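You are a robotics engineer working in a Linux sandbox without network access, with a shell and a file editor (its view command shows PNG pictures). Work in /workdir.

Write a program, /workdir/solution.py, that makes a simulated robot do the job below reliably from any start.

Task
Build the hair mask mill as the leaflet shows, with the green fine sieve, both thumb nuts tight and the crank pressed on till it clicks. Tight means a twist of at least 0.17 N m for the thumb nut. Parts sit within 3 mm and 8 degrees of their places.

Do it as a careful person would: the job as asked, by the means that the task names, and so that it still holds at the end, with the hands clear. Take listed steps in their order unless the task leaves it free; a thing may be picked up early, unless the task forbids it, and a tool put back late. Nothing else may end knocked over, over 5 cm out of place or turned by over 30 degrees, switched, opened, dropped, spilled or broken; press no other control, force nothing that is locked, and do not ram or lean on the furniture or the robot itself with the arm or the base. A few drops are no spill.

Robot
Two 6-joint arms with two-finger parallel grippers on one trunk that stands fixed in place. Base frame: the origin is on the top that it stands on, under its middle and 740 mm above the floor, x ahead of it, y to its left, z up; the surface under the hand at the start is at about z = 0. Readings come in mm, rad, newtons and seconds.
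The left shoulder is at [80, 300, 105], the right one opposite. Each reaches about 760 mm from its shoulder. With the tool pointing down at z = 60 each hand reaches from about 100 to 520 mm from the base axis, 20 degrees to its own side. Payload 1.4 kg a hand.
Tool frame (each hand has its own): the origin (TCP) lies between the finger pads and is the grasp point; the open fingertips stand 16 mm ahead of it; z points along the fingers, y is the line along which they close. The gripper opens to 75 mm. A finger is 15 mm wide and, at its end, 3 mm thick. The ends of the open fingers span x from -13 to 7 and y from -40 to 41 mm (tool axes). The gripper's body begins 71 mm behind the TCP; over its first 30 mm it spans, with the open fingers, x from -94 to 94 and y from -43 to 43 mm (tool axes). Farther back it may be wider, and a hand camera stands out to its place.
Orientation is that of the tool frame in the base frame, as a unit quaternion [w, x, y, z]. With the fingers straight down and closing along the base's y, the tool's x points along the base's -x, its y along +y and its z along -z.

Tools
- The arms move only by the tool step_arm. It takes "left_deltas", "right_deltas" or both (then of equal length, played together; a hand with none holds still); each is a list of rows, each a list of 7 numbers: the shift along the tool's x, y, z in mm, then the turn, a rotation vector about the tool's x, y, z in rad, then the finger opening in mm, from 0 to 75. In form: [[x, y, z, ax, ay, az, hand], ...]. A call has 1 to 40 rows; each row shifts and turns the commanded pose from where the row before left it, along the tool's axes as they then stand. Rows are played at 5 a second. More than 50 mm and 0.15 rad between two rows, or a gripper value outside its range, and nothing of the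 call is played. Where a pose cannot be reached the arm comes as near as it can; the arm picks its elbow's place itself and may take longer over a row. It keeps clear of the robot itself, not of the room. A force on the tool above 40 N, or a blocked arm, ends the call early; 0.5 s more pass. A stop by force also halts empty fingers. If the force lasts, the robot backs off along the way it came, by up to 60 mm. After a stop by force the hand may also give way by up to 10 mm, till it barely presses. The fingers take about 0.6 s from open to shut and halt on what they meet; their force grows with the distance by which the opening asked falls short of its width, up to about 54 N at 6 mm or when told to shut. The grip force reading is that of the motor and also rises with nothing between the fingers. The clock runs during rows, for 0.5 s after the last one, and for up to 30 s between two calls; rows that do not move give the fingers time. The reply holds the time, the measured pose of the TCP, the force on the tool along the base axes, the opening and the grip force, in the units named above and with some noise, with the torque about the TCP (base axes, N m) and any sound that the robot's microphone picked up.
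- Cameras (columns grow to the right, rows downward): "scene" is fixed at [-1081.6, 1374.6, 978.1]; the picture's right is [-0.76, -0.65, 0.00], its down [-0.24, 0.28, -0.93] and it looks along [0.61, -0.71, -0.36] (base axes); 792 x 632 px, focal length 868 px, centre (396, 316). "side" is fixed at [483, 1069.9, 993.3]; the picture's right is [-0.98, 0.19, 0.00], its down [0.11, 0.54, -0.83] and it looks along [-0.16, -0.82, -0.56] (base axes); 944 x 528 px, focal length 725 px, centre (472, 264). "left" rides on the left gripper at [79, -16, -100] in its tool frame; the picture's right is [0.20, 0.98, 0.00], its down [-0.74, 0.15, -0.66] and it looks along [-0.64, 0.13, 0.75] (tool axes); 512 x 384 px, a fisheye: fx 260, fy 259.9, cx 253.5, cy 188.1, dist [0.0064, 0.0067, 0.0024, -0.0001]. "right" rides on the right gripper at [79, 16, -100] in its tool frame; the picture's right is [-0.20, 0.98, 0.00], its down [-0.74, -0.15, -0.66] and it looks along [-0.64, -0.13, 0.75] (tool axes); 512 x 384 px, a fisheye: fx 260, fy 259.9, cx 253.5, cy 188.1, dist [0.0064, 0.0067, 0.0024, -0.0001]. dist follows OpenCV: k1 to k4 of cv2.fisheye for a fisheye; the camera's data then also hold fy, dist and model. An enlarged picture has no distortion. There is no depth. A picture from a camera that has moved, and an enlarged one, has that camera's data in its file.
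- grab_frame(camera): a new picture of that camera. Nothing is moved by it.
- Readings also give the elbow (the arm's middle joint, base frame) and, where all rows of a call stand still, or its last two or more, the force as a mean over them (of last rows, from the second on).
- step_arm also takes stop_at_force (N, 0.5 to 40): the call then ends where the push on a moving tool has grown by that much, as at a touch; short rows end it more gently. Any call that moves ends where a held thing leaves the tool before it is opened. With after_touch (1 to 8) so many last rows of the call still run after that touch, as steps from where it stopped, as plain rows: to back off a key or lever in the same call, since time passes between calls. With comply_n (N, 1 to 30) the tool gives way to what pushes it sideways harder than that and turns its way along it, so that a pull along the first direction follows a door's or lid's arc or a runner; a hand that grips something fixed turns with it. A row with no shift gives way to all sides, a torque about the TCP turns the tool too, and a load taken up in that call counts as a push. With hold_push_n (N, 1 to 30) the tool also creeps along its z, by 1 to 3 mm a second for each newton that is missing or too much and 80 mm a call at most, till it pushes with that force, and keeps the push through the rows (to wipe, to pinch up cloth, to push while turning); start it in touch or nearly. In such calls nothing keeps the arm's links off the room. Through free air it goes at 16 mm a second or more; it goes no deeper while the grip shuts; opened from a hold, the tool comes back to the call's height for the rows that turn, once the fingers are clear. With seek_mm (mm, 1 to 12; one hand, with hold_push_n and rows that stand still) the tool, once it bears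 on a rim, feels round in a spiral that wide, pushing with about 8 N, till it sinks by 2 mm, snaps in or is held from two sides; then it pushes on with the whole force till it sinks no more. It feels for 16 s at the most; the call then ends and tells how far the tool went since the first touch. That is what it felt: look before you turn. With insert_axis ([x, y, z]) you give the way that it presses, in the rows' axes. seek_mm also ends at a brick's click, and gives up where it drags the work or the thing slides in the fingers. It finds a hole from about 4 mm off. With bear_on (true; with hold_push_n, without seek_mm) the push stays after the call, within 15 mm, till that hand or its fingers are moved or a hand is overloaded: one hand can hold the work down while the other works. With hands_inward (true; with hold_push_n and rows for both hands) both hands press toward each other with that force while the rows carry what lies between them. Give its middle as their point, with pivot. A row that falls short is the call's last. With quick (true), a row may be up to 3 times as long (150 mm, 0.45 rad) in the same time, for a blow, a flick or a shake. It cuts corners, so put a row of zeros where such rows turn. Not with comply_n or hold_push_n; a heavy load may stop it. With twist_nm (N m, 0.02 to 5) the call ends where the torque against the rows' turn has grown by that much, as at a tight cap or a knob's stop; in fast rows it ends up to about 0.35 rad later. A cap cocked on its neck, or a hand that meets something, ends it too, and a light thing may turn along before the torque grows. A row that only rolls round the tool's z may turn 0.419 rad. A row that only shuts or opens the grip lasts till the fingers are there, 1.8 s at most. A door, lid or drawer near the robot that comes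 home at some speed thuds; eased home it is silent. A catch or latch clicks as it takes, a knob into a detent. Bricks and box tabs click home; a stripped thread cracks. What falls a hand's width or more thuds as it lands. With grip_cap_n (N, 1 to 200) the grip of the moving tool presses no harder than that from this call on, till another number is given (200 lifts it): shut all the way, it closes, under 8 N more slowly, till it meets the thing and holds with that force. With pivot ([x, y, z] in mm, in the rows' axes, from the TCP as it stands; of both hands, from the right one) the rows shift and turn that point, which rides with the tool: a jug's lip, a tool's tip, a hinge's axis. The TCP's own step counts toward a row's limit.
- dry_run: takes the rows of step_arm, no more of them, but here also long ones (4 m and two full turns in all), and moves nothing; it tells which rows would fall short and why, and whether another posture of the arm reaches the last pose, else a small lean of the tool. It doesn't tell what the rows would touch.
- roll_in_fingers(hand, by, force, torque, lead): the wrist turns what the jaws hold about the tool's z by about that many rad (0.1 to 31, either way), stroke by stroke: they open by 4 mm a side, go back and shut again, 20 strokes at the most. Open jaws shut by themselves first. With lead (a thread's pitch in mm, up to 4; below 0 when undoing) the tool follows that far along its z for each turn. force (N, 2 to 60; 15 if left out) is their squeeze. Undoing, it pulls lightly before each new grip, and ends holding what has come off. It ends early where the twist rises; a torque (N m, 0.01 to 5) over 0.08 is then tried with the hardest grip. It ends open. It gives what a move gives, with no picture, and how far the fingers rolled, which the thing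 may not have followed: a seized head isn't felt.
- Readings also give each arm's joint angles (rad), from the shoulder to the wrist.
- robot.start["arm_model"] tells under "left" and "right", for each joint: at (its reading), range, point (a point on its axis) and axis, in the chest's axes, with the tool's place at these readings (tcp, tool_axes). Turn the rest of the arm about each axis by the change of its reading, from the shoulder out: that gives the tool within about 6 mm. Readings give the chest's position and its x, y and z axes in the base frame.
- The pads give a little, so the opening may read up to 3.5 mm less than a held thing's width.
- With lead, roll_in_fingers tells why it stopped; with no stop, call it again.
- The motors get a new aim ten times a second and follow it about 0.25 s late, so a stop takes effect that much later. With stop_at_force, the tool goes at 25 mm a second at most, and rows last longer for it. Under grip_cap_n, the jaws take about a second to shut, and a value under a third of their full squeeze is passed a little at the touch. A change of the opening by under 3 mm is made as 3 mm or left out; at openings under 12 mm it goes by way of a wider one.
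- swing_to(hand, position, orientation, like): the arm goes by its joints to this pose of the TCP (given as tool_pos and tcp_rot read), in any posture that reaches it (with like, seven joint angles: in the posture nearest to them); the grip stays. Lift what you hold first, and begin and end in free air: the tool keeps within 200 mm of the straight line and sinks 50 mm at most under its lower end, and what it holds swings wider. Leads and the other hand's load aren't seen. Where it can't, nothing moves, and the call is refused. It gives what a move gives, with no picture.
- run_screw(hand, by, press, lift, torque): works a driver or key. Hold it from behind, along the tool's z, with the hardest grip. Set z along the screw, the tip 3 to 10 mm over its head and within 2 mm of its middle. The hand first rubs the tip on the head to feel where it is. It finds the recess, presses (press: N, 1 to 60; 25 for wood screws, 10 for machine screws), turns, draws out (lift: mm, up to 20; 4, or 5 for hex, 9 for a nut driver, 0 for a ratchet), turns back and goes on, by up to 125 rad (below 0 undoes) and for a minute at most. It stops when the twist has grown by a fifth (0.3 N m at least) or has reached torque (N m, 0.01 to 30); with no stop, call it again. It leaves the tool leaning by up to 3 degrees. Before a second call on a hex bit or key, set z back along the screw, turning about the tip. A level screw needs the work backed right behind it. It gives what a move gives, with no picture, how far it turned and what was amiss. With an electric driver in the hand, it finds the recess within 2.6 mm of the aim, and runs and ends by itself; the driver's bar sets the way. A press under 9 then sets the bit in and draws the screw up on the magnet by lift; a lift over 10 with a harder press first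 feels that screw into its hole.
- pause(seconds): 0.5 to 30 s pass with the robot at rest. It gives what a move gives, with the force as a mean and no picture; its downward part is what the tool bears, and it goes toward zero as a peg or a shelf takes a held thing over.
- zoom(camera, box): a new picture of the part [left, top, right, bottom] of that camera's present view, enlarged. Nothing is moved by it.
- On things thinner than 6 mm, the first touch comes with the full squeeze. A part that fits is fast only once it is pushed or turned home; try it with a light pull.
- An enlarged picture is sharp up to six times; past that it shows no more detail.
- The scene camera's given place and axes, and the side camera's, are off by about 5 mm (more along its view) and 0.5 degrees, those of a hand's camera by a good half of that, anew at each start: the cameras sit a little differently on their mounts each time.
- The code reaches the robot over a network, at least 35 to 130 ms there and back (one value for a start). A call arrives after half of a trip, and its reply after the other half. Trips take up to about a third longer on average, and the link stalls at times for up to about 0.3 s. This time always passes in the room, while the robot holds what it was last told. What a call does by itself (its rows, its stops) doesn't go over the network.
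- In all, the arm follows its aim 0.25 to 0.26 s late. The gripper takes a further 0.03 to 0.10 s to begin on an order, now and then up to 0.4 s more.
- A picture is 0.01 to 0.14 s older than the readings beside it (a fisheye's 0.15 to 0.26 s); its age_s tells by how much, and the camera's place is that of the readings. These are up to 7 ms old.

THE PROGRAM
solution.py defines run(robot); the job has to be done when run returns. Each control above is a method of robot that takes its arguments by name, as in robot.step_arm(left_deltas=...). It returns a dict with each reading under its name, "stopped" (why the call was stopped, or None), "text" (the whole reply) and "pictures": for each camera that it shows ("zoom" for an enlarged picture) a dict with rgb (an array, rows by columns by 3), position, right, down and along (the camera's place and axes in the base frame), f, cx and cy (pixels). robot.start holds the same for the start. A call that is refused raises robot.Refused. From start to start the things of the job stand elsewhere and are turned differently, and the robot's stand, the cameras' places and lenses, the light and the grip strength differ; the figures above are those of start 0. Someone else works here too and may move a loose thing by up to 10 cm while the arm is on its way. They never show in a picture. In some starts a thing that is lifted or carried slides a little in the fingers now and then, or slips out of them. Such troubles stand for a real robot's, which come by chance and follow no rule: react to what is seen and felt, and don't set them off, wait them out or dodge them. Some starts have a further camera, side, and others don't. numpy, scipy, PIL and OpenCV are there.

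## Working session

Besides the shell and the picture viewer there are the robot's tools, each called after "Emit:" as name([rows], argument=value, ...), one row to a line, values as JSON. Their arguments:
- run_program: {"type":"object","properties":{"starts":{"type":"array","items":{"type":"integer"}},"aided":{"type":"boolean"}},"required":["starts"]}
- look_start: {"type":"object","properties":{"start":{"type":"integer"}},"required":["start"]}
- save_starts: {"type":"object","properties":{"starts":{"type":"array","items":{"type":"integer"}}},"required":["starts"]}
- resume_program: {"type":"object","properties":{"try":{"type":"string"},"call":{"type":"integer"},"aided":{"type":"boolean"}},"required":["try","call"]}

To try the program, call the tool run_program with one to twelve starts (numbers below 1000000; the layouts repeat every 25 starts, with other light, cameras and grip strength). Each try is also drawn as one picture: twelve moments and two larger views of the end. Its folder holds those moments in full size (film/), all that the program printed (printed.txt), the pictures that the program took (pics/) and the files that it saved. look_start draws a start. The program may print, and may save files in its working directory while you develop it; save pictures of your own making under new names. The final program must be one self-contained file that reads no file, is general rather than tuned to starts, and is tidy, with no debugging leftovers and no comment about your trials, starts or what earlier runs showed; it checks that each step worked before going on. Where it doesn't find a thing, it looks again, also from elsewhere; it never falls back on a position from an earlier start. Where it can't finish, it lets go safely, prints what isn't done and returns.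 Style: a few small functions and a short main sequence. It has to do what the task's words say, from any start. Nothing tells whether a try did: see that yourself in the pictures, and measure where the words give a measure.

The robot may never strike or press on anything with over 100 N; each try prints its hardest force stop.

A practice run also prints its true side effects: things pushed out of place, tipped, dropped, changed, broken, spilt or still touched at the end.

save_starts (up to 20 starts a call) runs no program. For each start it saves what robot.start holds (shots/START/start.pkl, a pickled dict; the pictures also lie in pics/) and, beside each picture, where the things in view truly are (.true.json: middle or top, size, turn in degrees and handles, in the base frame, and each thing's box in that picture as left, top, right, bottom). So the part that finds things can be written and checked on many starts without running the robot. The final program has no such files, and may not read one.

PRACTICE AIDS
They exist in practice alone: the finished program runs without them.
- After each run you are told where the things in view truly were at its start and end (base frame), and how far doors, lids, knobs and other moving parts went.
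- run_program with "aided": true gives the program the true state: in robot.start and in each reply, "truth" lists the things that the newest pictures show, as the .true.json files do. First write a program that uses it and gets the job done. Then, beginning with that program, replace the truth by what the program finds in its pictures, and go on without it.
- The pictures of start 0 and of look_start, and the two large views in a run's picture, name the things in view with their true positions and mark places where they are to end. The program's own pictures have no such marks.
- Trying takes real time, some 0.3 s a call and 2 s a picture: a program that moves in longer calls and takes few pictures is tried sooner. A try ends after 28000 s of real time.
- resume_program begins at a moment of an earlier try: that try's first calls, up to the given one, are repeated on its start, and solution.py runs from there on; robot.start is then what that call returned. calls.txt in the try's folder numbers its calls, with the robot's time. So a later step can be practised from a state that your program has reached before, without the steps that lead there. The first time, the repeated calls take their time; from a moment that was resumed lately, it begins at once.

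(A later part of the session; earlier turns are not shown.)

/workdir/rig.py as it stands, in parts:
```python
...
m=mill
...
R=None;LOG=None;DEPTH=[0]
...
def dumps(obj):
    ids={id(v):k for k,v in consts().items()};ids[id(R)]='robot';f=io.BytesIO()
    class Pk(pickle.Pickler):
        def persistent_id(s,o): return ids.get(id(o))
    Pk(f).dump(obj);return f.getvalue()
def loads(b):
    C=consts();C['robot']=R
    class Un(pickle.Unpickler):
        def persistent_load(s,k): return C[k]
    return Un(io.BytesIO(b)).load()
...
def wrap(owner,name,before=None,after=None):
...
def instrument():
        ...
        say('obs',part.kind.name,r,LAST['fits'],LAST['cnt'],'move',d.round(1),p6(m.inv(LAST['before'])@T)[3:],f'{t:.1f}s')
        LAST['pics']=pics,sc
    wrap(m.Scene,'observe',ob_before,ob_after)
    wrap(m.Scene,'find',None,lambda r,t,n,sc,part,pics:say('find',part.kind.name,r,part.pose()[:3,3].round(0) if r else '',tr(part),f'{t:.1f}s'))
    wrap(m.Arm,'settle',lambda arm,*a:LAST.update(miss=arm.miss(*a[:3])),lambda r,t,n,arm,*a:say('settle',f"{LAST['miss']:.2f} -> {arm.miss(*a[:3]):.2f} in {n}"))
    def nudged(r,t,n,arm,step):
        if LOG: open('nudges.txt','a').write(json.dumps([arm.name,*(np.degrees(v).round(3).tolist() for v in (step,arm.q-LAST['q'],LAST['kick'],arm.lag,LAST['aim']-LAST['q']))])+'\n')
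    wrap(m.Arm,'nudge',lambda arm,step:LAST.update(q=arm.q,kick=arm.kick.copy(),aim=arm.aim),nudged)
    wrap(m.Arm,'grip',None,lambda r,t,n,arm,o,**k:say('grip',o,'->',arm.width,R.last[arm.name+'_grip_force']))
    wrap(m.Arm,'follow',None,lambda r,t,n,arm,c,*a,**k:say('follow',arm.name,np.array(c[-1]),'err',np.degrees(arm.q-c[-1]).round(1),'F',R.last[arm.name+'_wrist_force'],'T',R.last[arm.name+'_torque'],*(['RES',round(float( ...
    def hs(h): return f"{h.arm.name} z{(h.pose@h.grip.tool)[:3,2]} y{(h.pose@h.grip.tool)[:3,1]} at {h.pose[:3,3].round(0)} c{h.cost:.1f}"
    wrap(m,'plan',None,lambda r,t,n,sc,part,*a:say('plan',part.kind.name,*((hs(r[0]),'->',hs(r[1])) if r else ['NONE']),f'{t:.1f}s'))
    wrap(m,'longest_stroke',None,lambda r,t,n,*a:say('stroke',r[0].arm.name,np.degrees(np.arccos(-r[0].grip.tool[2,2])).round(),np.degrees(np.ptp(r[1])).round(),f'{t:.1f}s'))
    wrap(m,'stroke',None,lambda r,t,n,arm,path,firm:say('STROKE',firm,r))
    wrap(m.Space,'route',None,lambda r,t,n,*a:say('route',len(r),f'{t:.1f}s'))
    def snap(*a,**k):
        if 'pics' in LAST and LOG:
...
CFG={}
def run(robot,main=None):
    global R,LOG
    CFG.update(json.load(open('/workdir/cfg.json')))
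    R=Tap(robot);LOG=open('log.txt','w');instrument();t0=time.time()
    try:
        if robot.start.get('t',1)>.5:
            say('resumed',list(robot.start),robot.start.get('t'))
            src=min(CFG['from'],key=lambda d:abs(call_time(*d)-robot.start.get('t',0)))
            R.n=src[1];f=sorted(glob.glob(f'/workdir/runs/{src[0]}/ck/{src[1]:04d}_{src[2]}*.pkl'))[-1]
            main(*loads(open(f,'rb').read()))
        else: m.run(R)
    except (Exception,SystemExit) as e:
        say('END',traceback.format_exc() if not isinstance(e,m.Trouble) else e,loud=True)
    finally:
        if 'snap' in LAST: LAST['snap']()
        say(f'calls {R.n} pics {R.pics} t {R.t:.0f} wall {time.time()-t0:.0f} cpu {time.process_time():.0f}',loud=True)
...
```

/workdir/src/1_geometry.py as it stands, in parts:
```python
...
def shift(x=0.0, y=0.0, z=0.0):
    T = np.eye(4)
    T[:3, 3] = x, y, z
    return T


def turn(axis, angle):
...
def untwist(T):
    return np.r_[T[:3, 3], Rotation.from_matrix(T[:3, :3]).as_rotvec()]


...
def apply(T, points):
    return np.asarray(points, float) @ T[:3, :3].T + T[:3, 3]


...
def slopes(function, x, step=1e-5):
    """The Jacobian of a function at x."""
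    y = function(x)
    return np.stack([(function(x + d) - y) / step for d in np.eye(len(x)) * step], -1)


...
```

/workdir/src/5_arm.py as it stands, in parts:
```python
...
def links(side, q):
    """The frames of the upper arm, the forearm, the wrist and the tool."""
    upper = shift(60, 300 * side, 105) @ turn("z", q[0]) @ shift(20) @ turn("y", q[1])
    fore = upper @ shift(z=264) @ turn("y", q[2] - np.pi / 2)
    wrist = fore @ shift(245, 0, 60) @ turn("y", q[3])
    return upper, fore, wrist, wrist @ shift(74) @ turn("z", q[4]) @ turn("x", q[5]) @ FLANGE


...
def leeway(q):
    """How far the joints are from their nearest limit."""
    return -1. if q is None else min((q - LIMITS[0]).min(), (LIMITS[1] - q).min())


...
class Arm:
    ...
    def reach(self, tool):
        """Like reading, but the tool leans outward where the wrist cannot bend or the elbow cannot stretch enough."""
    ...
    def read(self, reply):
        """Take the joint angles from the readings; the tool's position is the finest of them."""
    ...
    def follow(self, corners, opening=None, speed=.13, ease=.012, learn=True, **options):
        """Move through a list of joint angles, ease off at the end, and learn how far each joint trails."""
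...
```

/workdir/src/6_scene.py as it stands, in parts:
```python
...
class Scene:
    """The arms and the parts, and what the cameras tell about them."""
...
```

```bash
cd /workdir; cat > /tmp/e.py <<'E'
s=open('rig.py').read()
s=s.replace("    wrap(m.Arm,'grip',","""    def sent(r,t,n,arm,aims,*a,**k):
        if LOG: open('sends.txt','a').write(json.dumps([R.n,arm.name,arm.aim.tolist(),arm.q.tolist(),R.last[arm.name+'_wrist_force'],R.last[arm.name+'_torque'],arm.width,arm.lag.tolist(),np.array(aims[-4:]).tolist()])+'\\n')
    wrap(m.Arm,'send',None,sent)
    wrap(m.Arm,'grip',""",1)
s=s.replace("        else: m.run(R)","        elif CFG.get('exp'): main(R)\n        else: m.run(R)")
open('rig.py','w').write(s)
E
./r /tmp/e.py; cat > exp.py <<'E'
import rig
from rig import m,say
import numpy as np
DEG=np.pi/180
def main(R):
    scene=m.Scene(R);rng=np.random.default_rng(0)
    for arm in scene.arms[::-1]:
        arm.follow([arm.q-.35*m.SHOULDER,m.RAISED])
    for arm in scene.arms:
        for k in range(16):
            r,z,a=rng.uniform(170,400),rng.uniform(190,230),rng.uniform(-10,40)*DEG*-arm.side
            lean=rng.uniform(25,50)*DEG
            T=m.shift(60+r*np.cos(a),300*arm.side+r*np.sin(a),z)@m.turn('z',a)@m.turn('y',np.pi-lean)@m.turn('z',rng.uniform(-1,1))
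            q=arm.reach(T)
            if q is None: continue
            arm.follow([q]);d=rng.choice([-1,1],6)*3*DEG
            if m.leeway(q+d)>0: arm.follow([q+d],speed=.04)
        arm.follow([m.RAISED]);arm.follow([m.PARKED])
E
echo '{"exp":1,"overlay":0}' > cfg.json
```

```text
(no output)
```

Emit:
run_program(starts=[202,201,215,213], aided=true)

```text
start 202: the program ran to its end; ended at 66 s after 28 calls; force stops 0; side effects: none; picture: runs/035_start202/film.png
truly, at the start (base frame, mm): catch cup middle [449.0, -147.0, 29.0], turned -85.0 degrees; mill hopper middle [406.0, -269.0, 23.0], turned -22.0 degrees; fine sieve middle [357.0, -136.0, 13.0], turned -85.0 degrees; mill paddle middle [234.0, -408.0, 36.0], turned -171.0 degrees; bridge bar middle [424.0, 11.0, 5.0], turned -81.0 degrees; spacer ring middle [193.0, -229.0, 5.0], turned -34.0 degrees; thumb nut middle [174.0, 75.0, 7.0], turned -69.0 degrees; thumb nut middle [434.0, 183.0, 7.0], turned -122.0 degrees; crank middle [192.0, 5.0, 10.0], turned -124.0 degrees; thumb screw middle [396.0, 298.0, 16.0], turned -90.0 degrees; yellow comb row middle [411.0, 361.0, 21.0], turned -90.0 degrees; red comb row middle [411.0, 397.0, 21.0], turned -90.0 degrees; blue comb row middle [411.0, 433.0, 21.0], turned -90.0 degrees; brush back middle [291.0, 412.0, 16.0], turned -90.0 degrees; green comb row middle [411.0, 469.0, 21.0], turned -90.0 degrees; coarse sieve middle [266.0, -152.0, 13.0], turned -90.0 degrees
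truly, at the end (base frame, mm): catch cup middle [449.0, -147.0, 29.0], turned -85.0 degrees; mill hopper middle [406.0, -269.0, 23.0], turned -22.0 degrees; fine sieve middle [357.0, -136.0, 13.0], turned -85.0 degrees; mill paddle middle [234.0, -408.0, 36.0], turned -171.0 degrees; bridge bar middle [424.0, 11.0, 5.0], turned -81.0 degrees; spacer ring middle [193.0, -229.0, 5.0], turned -34.0 degrees; thumb nut middle [174.0, 75.0, 7.0], turned -69.0 degrees; thumb nut middle [434.0, 183.0, 7.0], turned -122.0 degrees; crank middle [192.0, 5.0, 10.0], turned -124.0 degrees; coarse sieve middle [266.0, -152.0, 13.0], turned -90.0 degrees; brush back middle [291.0, 412.0, 16.0], turned -90.0 degrees; thumb screw middle [396.0, 298.0, 16.0], turned -90.0 degrees; yellow comb row middle [411.0, 361.0, 21.0], turned -90.0 degrees; mill stand middle [331.0, -2.0, 70.0], turned -90.0 degrees; red comb row middle [411.0, 397.0, 21.0], turned -90.0 degrees; blue comb row middle [411.0, 433.0, 21.0], turned -90.0 degrees
  28 END the right arm was stopped: stopped in row 12 (right hand): the arm was blocked (forearm on something outside); the commanded pose is now the measured one
  28 calls 28 pics 0 t 66 wall 58 cpu 1

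start 201: the program ran to its end; ended at 65 s after 28 calls; force stops 0; side effects: none; picture: runs/035_start201/film.png
truly, at the start (base frame, mm): catch cup middle [136.0, -164.0, 29.0], turned -172.0 degrees; mill hopper middle [411.0, -319.0, 23.0], turned 153.0 degrees; fine sieve middle [380.0, -202.0, 13.0], turned 85.0 degrees; mill paddle middle [147.0, -426.0, 36.0], turned 162.0 degrees; bridge bar middle [205.0, 150.0, 5.0], turned -160.0 degrees; spacer ring middle [227.0, -294.0, 5.0], turned -87.0 degrees; thumb nut middle [344.0, 241.0, 7.0], turned 167.0 degrees; thumb nut middle [219.0, 41.0, 7.0], turned 9.0 degrees; crank middle [414.0, 173.0, 10.0], turned -119.0 degrees; thumb screw middle [396.0, 298.0, 16.0], turned -90.0 degrees; yellow comb row middle [411.0, 361.0, 21.0], turned -90.0 degrees; red comb row middle [411.0, 397.0, 21.0], turned -90.0 degrees; blue comb row middle [411.0, 433.0, 21.0], turned -90.0 degrees; brush back middle [291.0, 412.0, 16.0], turned -90.0 degrees; green comb row middle [411.0, 469.0, 21.0], turned -90.0 degrees; coarse sieve middle [266.0, -152.0, 13.0], turned -90.0 degrees
truly, at the end (base frame, mm): catch cup middle [136.0, -164.0, 29.0], turned -172.0 degrees; mill hopper middle [411.0, -319.0, 23.0], turned 153.0 degrees; fine sieve middle [380.0, -202.0, 13.0], turned 85.0 degrees; mill paddle middle [147.0, -426.0, 36.0], turned 162.0 degrees; bridge bar middle [205.0, 150.0, 5.0], turned -160.0 degrees; thumb nut middle [344.0, 241.0, 7.0], turned 167.0 degrees; thumb nut middle [219.0, 41.0, 7.0], turned 9.0 degrees; crank middle [414.0, 173.0, 10.0], turned -119.0 degrees; coarse sieve middle [266.0, -152.0, 13.0], turned -90.0 degrees; brush back middle [291.0, 412.0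, 16.0], turned -90.0 degrees; thumb screw middle [396.0, 298.0, 16.0], turned -90.0 degrees; mill stand middle [331.0, -2.0, 70.0], turned -90.0 degrees; yellow comb row middle [411.0, 361.0, 21.0], turned -90.0 degrees; red comb row middle [411.0, 397.0, 21.0], turned -90.0 degrees; blue comb row middle [411.0, 433.0, 21.0], turned -90.0 degrees; green comb row middle [411.0, 469.0, 21.0], turned -90.0 degrees
  28 END the right arm was stopped: stopped in row 10 (right hand): the arm was blocked (forearm on something outside); the commanded pose is now the measured one
  28 calls 28 pics 0 t 64 wall 54 cpu 1

start 215: the program ran to its end; ended at 64 s after 28 calls; force stops 0; side effects: none; picture: runs/035_start215/film.png
truly, at the start (base frame, mm): catch cup middle [435.0, 270.0, 29.0], turned -167.0 degrees; mill hopper middle [264.0, -242.0, 23.0], turned 1.0 degrees; fine sieve middle [129.0, -112.0, 13.0], turned 79.0 degrees; mill paddle middle [456.0, -244.0, 36.0], turned 146.0 degrees; bridge bar middle [200.0, 196.0, 5.0], turned 3.0 degrees; spacer ring middle [485.0, -107.0, 5.0], turned -95.0 degrees; thumb nut middle [230.0, -36.0, 7.0], turned 79.0 degrees; thumb nut middle [426.0, 137.0, 7.0], turned 154.0 degrees; crank middle [427.0, -10.0, 10.0], turned -51.0 degrees; thumb screw middle [396.0, 348.0, 16.0], turned -90.0 degrees; yellow comb row middle [411.0, 411.0, 21.0], turned -90.0 degrees; red comb row middle [411.0, 447.0, 21.0], turned -90.0 degrees; blue comb row middle [411.0, 483.0, 21.0], turned -90.0 degrees; brush back middle [291.0, 462.0, 16.0], turned -90.0 degrees; green comb row middle [411.0, 519.0, 21.0], turned -90.0 degrees; coarse sieve middle [266.0, -102.0, 13.0], turned -90.0 degrees
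truly, at the end (base frame, mm): catch cup middle [435.0, 270.0, 29.0], turned -167.0 degrees; mill hopper middle [264.0, -242.0, 23.0], turned 1.0 degrees; fine sieve middle [129.0, -112.0, 13.0], turned 79.0 degrees; mill paddle middle [456.0, -244.0, 36.0], turned 146.0 degrees; bridge bar middle [200.0, 196.0, 5.0], turned 3.0 degrees; spacer ring middle [485.0, -107.0, 5.0], turned -95.0 degrees; thumb nut middle [230.0, -36.0, 7.0], turned 79.0 degrees; thumb nut middle [426.0, 137.0, 7.0], turned 154.0 degrees; crank middle [427.0, -10.0, 10.0], turned -51.0 degrees; coarse sieve middle [266.0, -102.0, 13.0], turned -90.0 degrees; thumb screw middle [396.0, 348.0, 16.0], turned -90.0 degrees; brush back middle [291.0, 462.0, 16.0], turned -90.0 degrees; yellow comb row middle [411.0, 411.0, 21.0], turned -90.0 degrees; mill stand middle [331.0, 48.0, 70.0], turned -90.0 degrees; red comb row middle [411.0, 447.0, 21.0], turned -90.0 degrees; blue comb row middle [411.0, 483.0, 21.0], turned -90.0 degrees
  28 END the right arm was stopped: stopped in row 8 (right hand): the arm was blocked (forearm on something outside); the commanded pose is now the measured one
  28 calls 28 pics 0 t 64 wall 51 cpu 1

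start 213: the program ran to its end; ended at 63 s after 28 calls; force stops 0; side effects: none; picture: runs/035_start213/film.png
truly, at the start (base frame, mm): catch cup middle [428.0, -329.0, 29.0], turned -8.0 degrees; mill hopper middle [304.0, -209.0, 23.0], turned -6.0 degrees; fine sieve middle [328.0, -80.0, 13.0], turned -168.0 degrees; mill paddle middle [160.0, -258.0, 36.0], turned -106.0 degrees; bridge bar middle [417.0, 80.0, 5.0], turned 100.0 degrees; spacer ring middle [75.0, -44.0, 5.0], turned -44.0 degrees; thumb nut middle [49.0, 106.0, 7.0], turned 140.0 degrees; thumb nut middle [446.0, 274.0, 7.0], turned 147.0 degrees; crank middle [184.0, 46.0, 10.0], turned -100.0 degrees; thumb screw middle [346.0, 348.0, 16.0], turned -90.0 degrees; yellow comb row middle [361.0, 411.0, 21.0], turned -90.0 degrees; red comb row middle [361.0, 447.0, 21.0], turned -90.0 degrees; blue comb row middle [361.0, 483.0, 21.0], turned -90.0 degrees; green comb row middle [361.0, 519.0, 21.0], turned -90.0 degrees; brush back middle [241.0, 462.0, 16.0], turned -90.0 degrees; leaflet middle [583.0, -72.0, 133.0], turned -90.0 degrees
truly, at the end (base frame, mm): catch cup middle [428.0, -329.0, 29.0], turned -8.0 degrees; mill hopper middle [304.0, -209.0, 23.0], turned -6.0 degrees; fine sieve middle [328.0, -80.0, 13.0], turned -168.0 degrees; mill paddle middle [160.0, -258.0, 36.0], turned -106.0 degrees; bridge bar middle [417.0, 80.0, 5.0], turned 100.0 degrees; spacer ring middle [75.0, -44.0, 5.0], turned -44.0 degrees; thumb nut middle [49.0, 106.0, 7.0], turned 140.0 degrees; thumb nut middle [446.0, 274.0, 7.0], turned 147.0 degrees; crank middle [184.0, 46.0, 10.0], turned -100.0 degrees; coarse sieve middle [216.0, -102.0, 13.0],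 turned -90.0 degrees; thumb screw middle [346.0, 348.0, 16.0], turned -90.0 degrees; yellow comb row middle [361.0, 411.0, 21.0], turned -90.0 degrees; brush back middle [241.0, 462.0, 16.0], turned -90.0 degrees; red comb row middle [361.0, 447.0, 21.0], turned -90.0 degrees; blue comb row middle [361.0, 483.0, 21.0], turned -90.0 degrees; mill stand middle [281.0, 48.0, 70.0], turned -90.0 degrees
  28 END the right arm was stopped: stopped in row 8 (right hand): the arm was blocked (forearm on something outside); the commanded pose is now the measured one
  28 calls 28 pics 0 t 63 wall 54 cpu 1
```

```bash
cd /workdir; cat > sag.py <<'E'
import json,sys,numpy as np,rig
from rig import m
np.set_printoptions(precision=2,suppress=True,linewidth=220)
def torques(side,q,F,T):
    P=m.links(side,q)[3]
    J=m.slopes(lambda v:m.untwist(m.links(side,v)[3]@m.inv(P)),q);J[:3]=m.slopes(lambda v:m.links(side,v)[3][:3,3],q)
    return -J.T@np.r_[F,np.array(T)*1e3]
def levers(q):
    fr=m.links(0,q*[0,1,1,1,1,1]);up,fo,wr,to=fr
    pts=[m.apply(up,[0,0,150]),m.apply(fo,[150,0,50]),m.apply(to,[-10,0,-120])]
    return np.array([[p[0]-o[0,3] for p in pts] for o in (up,fo,wr)])
if __name__=='__main__':
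  for run in sys.argv[1:]:
    print(run)
    for l in open(f'runs/{run}/sends.txt'):
        n,name,aim,q,F,T,w,lag,last=json.loads(l);aim,q=np.array(aim),np.array(q);side=1 if name=='left' else -1
        tau=torques(side,q,F,T)/m.STIFFNESS
        print(n,name[0],q[1:4],'d',np.degrees(aim-q),'fric',np.degrees(tau),'centre',np.degrees(aim-q-tau),'lev',levers(q)[:,2].round())
E
./r sag.py 035_start202 035_start201
```

```text
035_start202
3 l [-0.61  1.95  1.3 ] d [ 0.18 -0.4   0.9  -0.95  0.61  0.46] fric [-0.01  0.27  0.86  0.72  0.49  0.4 ] centre [ 0.19 -0.67  0.04 -1.67  0.12  0.06] lev [101. 253.  28.]
4 r [-0.61  1.96  1.3 ] d [-0.21 -0.31  0.73 -1.06 -0.59 -0.73] fric [-0.08  0.13  0.96  1.19 -1.1  -0.62] centre [-0.13 -0.43 -0.23 -2.25  0.51 -0.12] lev [100. 252.  27.]
5 r [-0.06  1.62  1.15] d [-0.49  0.73 -1.26 -0.97  0.84  0.95] fric [-0.48 -0.89 -2.04 -2.64 -0.31  1.09] centre [-0.01  1.61  0.78  1.66  1.16 -0.14] lev [253. 268.  23.]
6 r [-0.01  1.67  1.2 ] d [0.55 0.72 0.91 0.87 0.75 1.08] fric [0.42 0.73 0.66 0.16 2.04 1.05] centre [ 0.13 -0.01  0.24  0.71 -1.28  0.03] lev [253. 255.   6.]
7 r [-0.11  1.55  1.27] d [ 0.34 -1.01 -1.1   0.72 -0.37  0.68] fric [ 0.37 -0.8  -0.86 -0.17  2.34  1.35] centre [-0.04 -0.21 -0.24  0.89 -2.71 -0.67] lev [230. 260.  25.]
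8 r [-0.17  1.61  1.32] d [ 0.41 -0.67  0.55  0.93  0.99 -1.06] fric [ 0.49  0.25  1.02  1.58  1.87 -0.59] centre [-0.08 -0.92 -0.47 -0.65 -0.89 -0.46] lev [208. 253.  18.]
9 r [-0.05  1.65  0.93] d [-0.55  0.7   0.73 -1.03 -0.74 -0.79] fric [-0.33  0.72  0.8   0.42 -1.12 -0.2 ] centre [-0.22 -0.02 -0.07 -1.45  0.38 -0.59] lev [283. 296.  50.]
10 r [-0.11  1.6   0.97] d [-0.56 -0.92 -1.46  1.21  0.67  0.98] fric [-0.41 -1.34 -1.31 -0.61 -1.86 -0.33] centre [-0.15  0.41 -0.15  1.82  2.53  1.31] lev [268. 296.  56.]
11 r [-0.44  2.05  0.67] d [ 0.31 -0.83  1.18 -1.52  0.74  0.84] fric [0.5  0.57 1.54 1.75 2.14 0.41] centre [-0.2  -1.4  -0.36 -3.26 -1.4   0.43] lev [205. 317.  70.]
12 r [-0.38  2.11  0.71] d [ 0.35  0.61  0.85  1.03  0.77 -0.78] fric [ 0.33  0.58  0.77  0.65  1.1  -0.48] centre [ 0.02  0.04  0.07  0.38 -0.33 -0.29] lev [205. 303.  52.]
13 r [-0.55  1.88  1.23] d [-0.22 -0.72 -0.9   1.06 -0.96 -0.69] fric [-0.28 -0.51 -0.83 -0.18 -2.4  -1.06] centre [ 0.06 -0.21 -0.07  1.24  1.44  0.37] lev [124. 262.  38.]
14 r [-0.49  1.84  1.28] d [ 0.36  0.45 -1.36  1.23  0.78 -0.96] fric [ 0.28 -0.5  -1.49 -1.43  1.93  0.03] centre [ 0.08  0.95  0.13  2.66 -1.15 -0.99] lev [132. 256.  30.]
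15 r [-0.22  1.77  1.01] d [ 0.42  0.53 -1.14 -1.36 -0.67 -0.86] fric [ 0.27 -0.69 -1.8  -2.43  0.24 -0.7 ] centre [ 0.16  1.22  0.66  1.08 -0.92 -0.16] lev [223. 282.  38.]
16 r [-0.17  1.72  0.96] d [-0.55  0.39 -0.82 -1.34  0.74  0.89] fric [-0.34 -0.78 -1.78 -2.35 -0.79 -0.14] centre [-0.2   1.17  0.96  1.01  1.53  1.04] lev [244. 288.  45.]
17 r [-0.59  1.9   1.29] d [-0.35 -0.27  0.63  1.34  0.65  0.97] fric [-0.31  0.22  0.99  1.49 -2.51 -0.63] centre [-0.04 -0.49 -0.36 -0.14  3.16  1.6 ] lev [110. 257.  36.]
18 r [-0.63  1.94  1.25] d [-0.35 -0.73  1.09 -1.32  0.64 -0.6 ] fric [-0.32  0.34  1.04  0.84 -3.47 -1.98] centre [-0.03 -1.06  0.05 -2.15  4.11  1.37] lev [105. 261.  40.]
19 r [-0.18  1.62  1.24] d [-0.54  0.33 -0.87  0.06 -0.59 -0.95] fric [-0.07 -0.59 -1.64 -2.04 -1.18 -1.11] centre [-0.48  0.92  0.77  2.11  0.59  0.16] lev [210. 258.  23.]
20 r [-0.23  1.67  1.19] d [ 0.27 -1.01  1.07 -1.1   0.95  0.63] fric [0.26 0.58 1.54 1.69 1.88 1.19] centre [ 0.01 -1.59 -0.46 -2.79 -0.94 -0.56] lev [203. 265.  29.]
21 r [-0.68  2.09  0.88] d [-0.49 -0.61  1.06 -1.2  -0.78 -0.73] fric [-0.39  0.53  1.41  1.46 -2.33 -0.75] centre [-0.1  -1.14 -0.35 -2.66  1.55  0.02] lev [134. 300.  68.]
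22 r [-0.73  2.15  0.93] d [ 0.61 -0.47  0.88  1.3   0.55  0.83] fric [0.48 0.41 1.21 1.6  3.63 1.66] centre [ 0.13 -0.88 -0.33 -0.3  -3.08 -0.83] lev [118. 295.  63.]
23 r [-0.34  1.77  1.09] d [ 0.37  0.47 -1.27  1.27  0.65  0.96] fric [ 0.3  -0.8  -1.91 -2.01  2.48  1.49] centre [ 0.06  1.27  0.64  3.28 -1.83 -0.53] lev [189. 277.  42.]
24 r [-0.29  1.82  1.15] d [-0.54  0.54  0.71  1.14 -0.57 -0.82] fric [-0.32  0.23  0.14 -0.04 -2.31 -0.85] centre [-0.21  0.31  0.57  1.18  1.75  0.03] lev [191. 266.  23.]
25 r [-0.24  1.84  0.75] d [ 0.6   0.68  0.9  -0.97  0.44 -0.8 ] fric [0.43 0.76 0.87 0.45 1.88 0.07] centre [ 0.16 -0.08  0.02 -1.42 -1.44 -0.88] lev [247. 309.  61.]
26 r [-0.18  1.89  0.8 ] d [-0.53  0.5   1.17  1.13  0.68  0.86] fric [-0.22  0.7   0.81  0.61 -0.48  0.18] centre [-0.31 -0.21  0.37  0.52  1.16  0.68] lev [247. 294.  43.]
035_start201
3 l [-0.61  1.95  1.3 ] d [ 0.01 -0.37  0.84 -1.16  0.78  0.22] fric [0.24 0.19 0.9  0.88 2.3  0.81] centre [-0.24 -0.56 -0.06 -2.04 -1.52 -0.59] lev [100. 252.  27.]
4 r [-0.61  1.95  1.3 ] d [ 0.   -0.27  0.8  -1.   -0.9  -0.23] fric [-0.52  0.37  1.2   0.99 -4.4  -1.34] centre [ 0.52 -0.65 -0.4  -2.    3.5   1.11] lev [100. 253.  28.]
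5 r [-0.06  1.62  1.15] d [-0.14  0.74 -1.24 -0.94  0.6   1.02] fric [-0.26 -0.63 -1.77 -2.47  0.4   1.16] centre [ 0.12  1.37  0.52  1.53  0.2  -0.14] lev [253. 268.  23.]
6 r [-0.01  1.67  1.2 ] d [0.61 0.89 0.57 0.93 0.95 0.91] fric [0.27 0.52 0.57 0.33 1.31 0.72] centre [ 0.34  0.38  0.    0.59 -0.36  0.19] lev [252. 255.   6.]
7 r [-0.11  1.54  1.27] d [ 0.79 -1.21 -0.82  0.72 -0.87  0.84] fric [ 0.4  -0.86 -0.89 -0.19  2.33  1.19] centre [ 0.39 -0.35  0.07  0.91 -3.2  -0.35] lev [231. 260.  25.]
8 r [-0.17  1.6   1.32] d [ 0.38 -0.85  0.9   0.87  1.15 -0.96] fric [ 0.37  0.52  1.46  1.91  0.78 -0.93] centre [ 0.01 -1.37 -0.56 -1.04  0.37 -0.03] lev [208. 253.  18.]
9 r [-0.05  1.65  0.93] d [-0.45  0.64  1.13 -1.31 -0.79 -0.7 ] fric [-0.39  0.78  0.87  0.5  -1.34 -0.26] centre [-0.06 -0.14  0.26 -1.81  0.54 -0.44] lev [283. 296.  49.]
10 r [-0.11  1.6   0.98] d [-0.46 -0.99 -1.1   0.83  0.97  0.72] fric [-0.35 -0.76 -0.97 -0.74 -1.33 -0.37] centre [-0.11 -0.22 -0.13  1.57  2.29  1.09] lev [267. 295.  56.]
11 r [-0.44  2.05  0.66] d [ 0.62 -0.71  0.94 -1.16  0.62  0.81] fric [0.49 0.35 1.05 1.23 2.3  0.48] centre [ 0.13 -1.05 -0.11 -2.39 -1.68  0.33] lev [205. 318.  70.]
12 r [-0.38  2.11  0.7 ] d [ 0.37  0.47  0.58  1.26  0.94 -0.9 ] fric [ 0.35  0.56  0.83  0.74  1.52 -0.21] centre [ 0.03 -0.09 -0.25  0.52 -0.57 -0.68] lev [206. 303.  52.]
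13 r [-0.55  1.88  1.23] d [-0.66 -0.47 -0.82  0.87 -0.83 -0.89] fric [-0.41 -0.29 -0.75 -0.53 -3.52 -1.16] centre [-0.26 -0.18 -0.07  1.41  2.69  0.26] lev [122. 261.  38.]
14 r [-0.49  1.84  1.28] d [ 0.57  0.51 -1.32  1.03  0.94 -0.76] fric [ 0.36 -0.56 -1.43 -1.19  2.45 -0.04] centre [ 0.21  1.07  0.11  2.22 -1.5  -0.71] lev [131. 255.  29.]
15 r [-0.22  1.77  1.01] d [ 0.29  0.48 -0.9  -1.22 -0.73 -1.03] fric [ 0.45 -0.79 -1.95 -2.55  1.06 -0.21] centre [-0.16  1.27  1.05  1.33 -1.79 -0.82] lev [224. 282.  38.]
16 r [-0.17  1.72  0.96] d [-0.62  0.37 -0.74 -1.39  1.12  0.73] fric [-0.46 -0.71 -1.96 -2.77 -1.4  -0.29] centre [-0.16  1.08  1.22  1.38  2.52  1.02] lev [243. 288.  44.]
17 r [-0.59  1.9   1.29] d [-0.24 -0.06  0.46  1.13  0.92  0.69] fric [-0.21  0.28  1.    1.36 -1.7  -0.4 ] centre [-0.03 -0.33 -0.53 -0.22  2.61  1.09] lev [109. 257.  36.]
18 r [-0.63  1.94  1.24] d [-0.72 -0.39  0.93 -1.12  1.2  -0.78] fric [-0.27  0.34  0.95  0.74 -2.96 -1.76] centre [-0.46 -0.73 -0.02 -1.86  4.17  0.98] lev [105. 261.  41.]
19 r [-0.18  1.62  1.26] d [-0.53  0.35 -0.96 -0.9  -0.79 -0.92] fric [-0.29 -0.58 -1.36 -1.68 -2.29 -1.06] centre [-0.24  0.93  0.4   0.77  1.5   0.15] lev [208. 256.  21.]
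20 r [-0.23  1.67  1.19] d [ 0.45 -1.01  0.89 -1.08  0.78  0.77] fric [0.36 0.22 0.99 1.37 2.49 0.91] centre [ 0.08 -1.23 -0.1  -2.45 -1.71 -0.14] lev [204. 264.  29.]
21 r [-0.68  2.09  0.88] d [-0.4  -0.51  1.02 -1.19 -1.12 -0.56] fric [-0.47  0.41  1.    0.91 -2.87 -0.86] centre [ 0.06 -0.92  0.02 -2.1   1.76  0.3 ] lev [134. 300.  68.]
22 r [-0.73  2.14  0.93] d [ 0.15 -0.57  0.97  1.12  1.3   0.37] fric [0.43 0.45 1.24 1.53 3.24 1.19] centre [-0.29 -1.02 -0.27 -0.41 -1.94 -0.82] lev [119. 295.  62.]
23 r [-0.34  1.77  1.09] d [ 0.37  0.49 -1.27  1.12  0.85  0.84] fric [ 0.29 -0.7  -1.63 -1.72  2.32  1.16] centre [ 0.08  1.2   0.36  2.84 -1.47 -0.32] lev [189. 277.  42.]
24 r [-0.28  1.82  1.15] d [-0.65  0.35  0.93  0.94 -0.97 -0.97] fric [-0.39  0.42  0.63  0.5  -2.51 -0.87] centre [-0.26 -0.07  0.3   0.44  1.54 -0.1 ] lev [192. 266.  23.]
25 r [-0.24  1.85  0.75] d [ 0.31  0.54  0.8  -1.16 -0.57 -0.67] fric [ 0.12  0.7   0.68  0.19  0.23 -0.22] centre [ 0.19 -0.16  0.12 -1.35 -0.8  -0.44] lev [246. 308.  61.]
26 r [-0.18  1.89  0.8 ] d [-0.51  0.2   1.18  0.94  0.89  0.67] fric [-0.36  0.73  1.01  0.9  -0.72  0.04] centre [-0.15 -0.52  0.18  0.05  1.61  0.63] lev [248. 294.  43.]
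```

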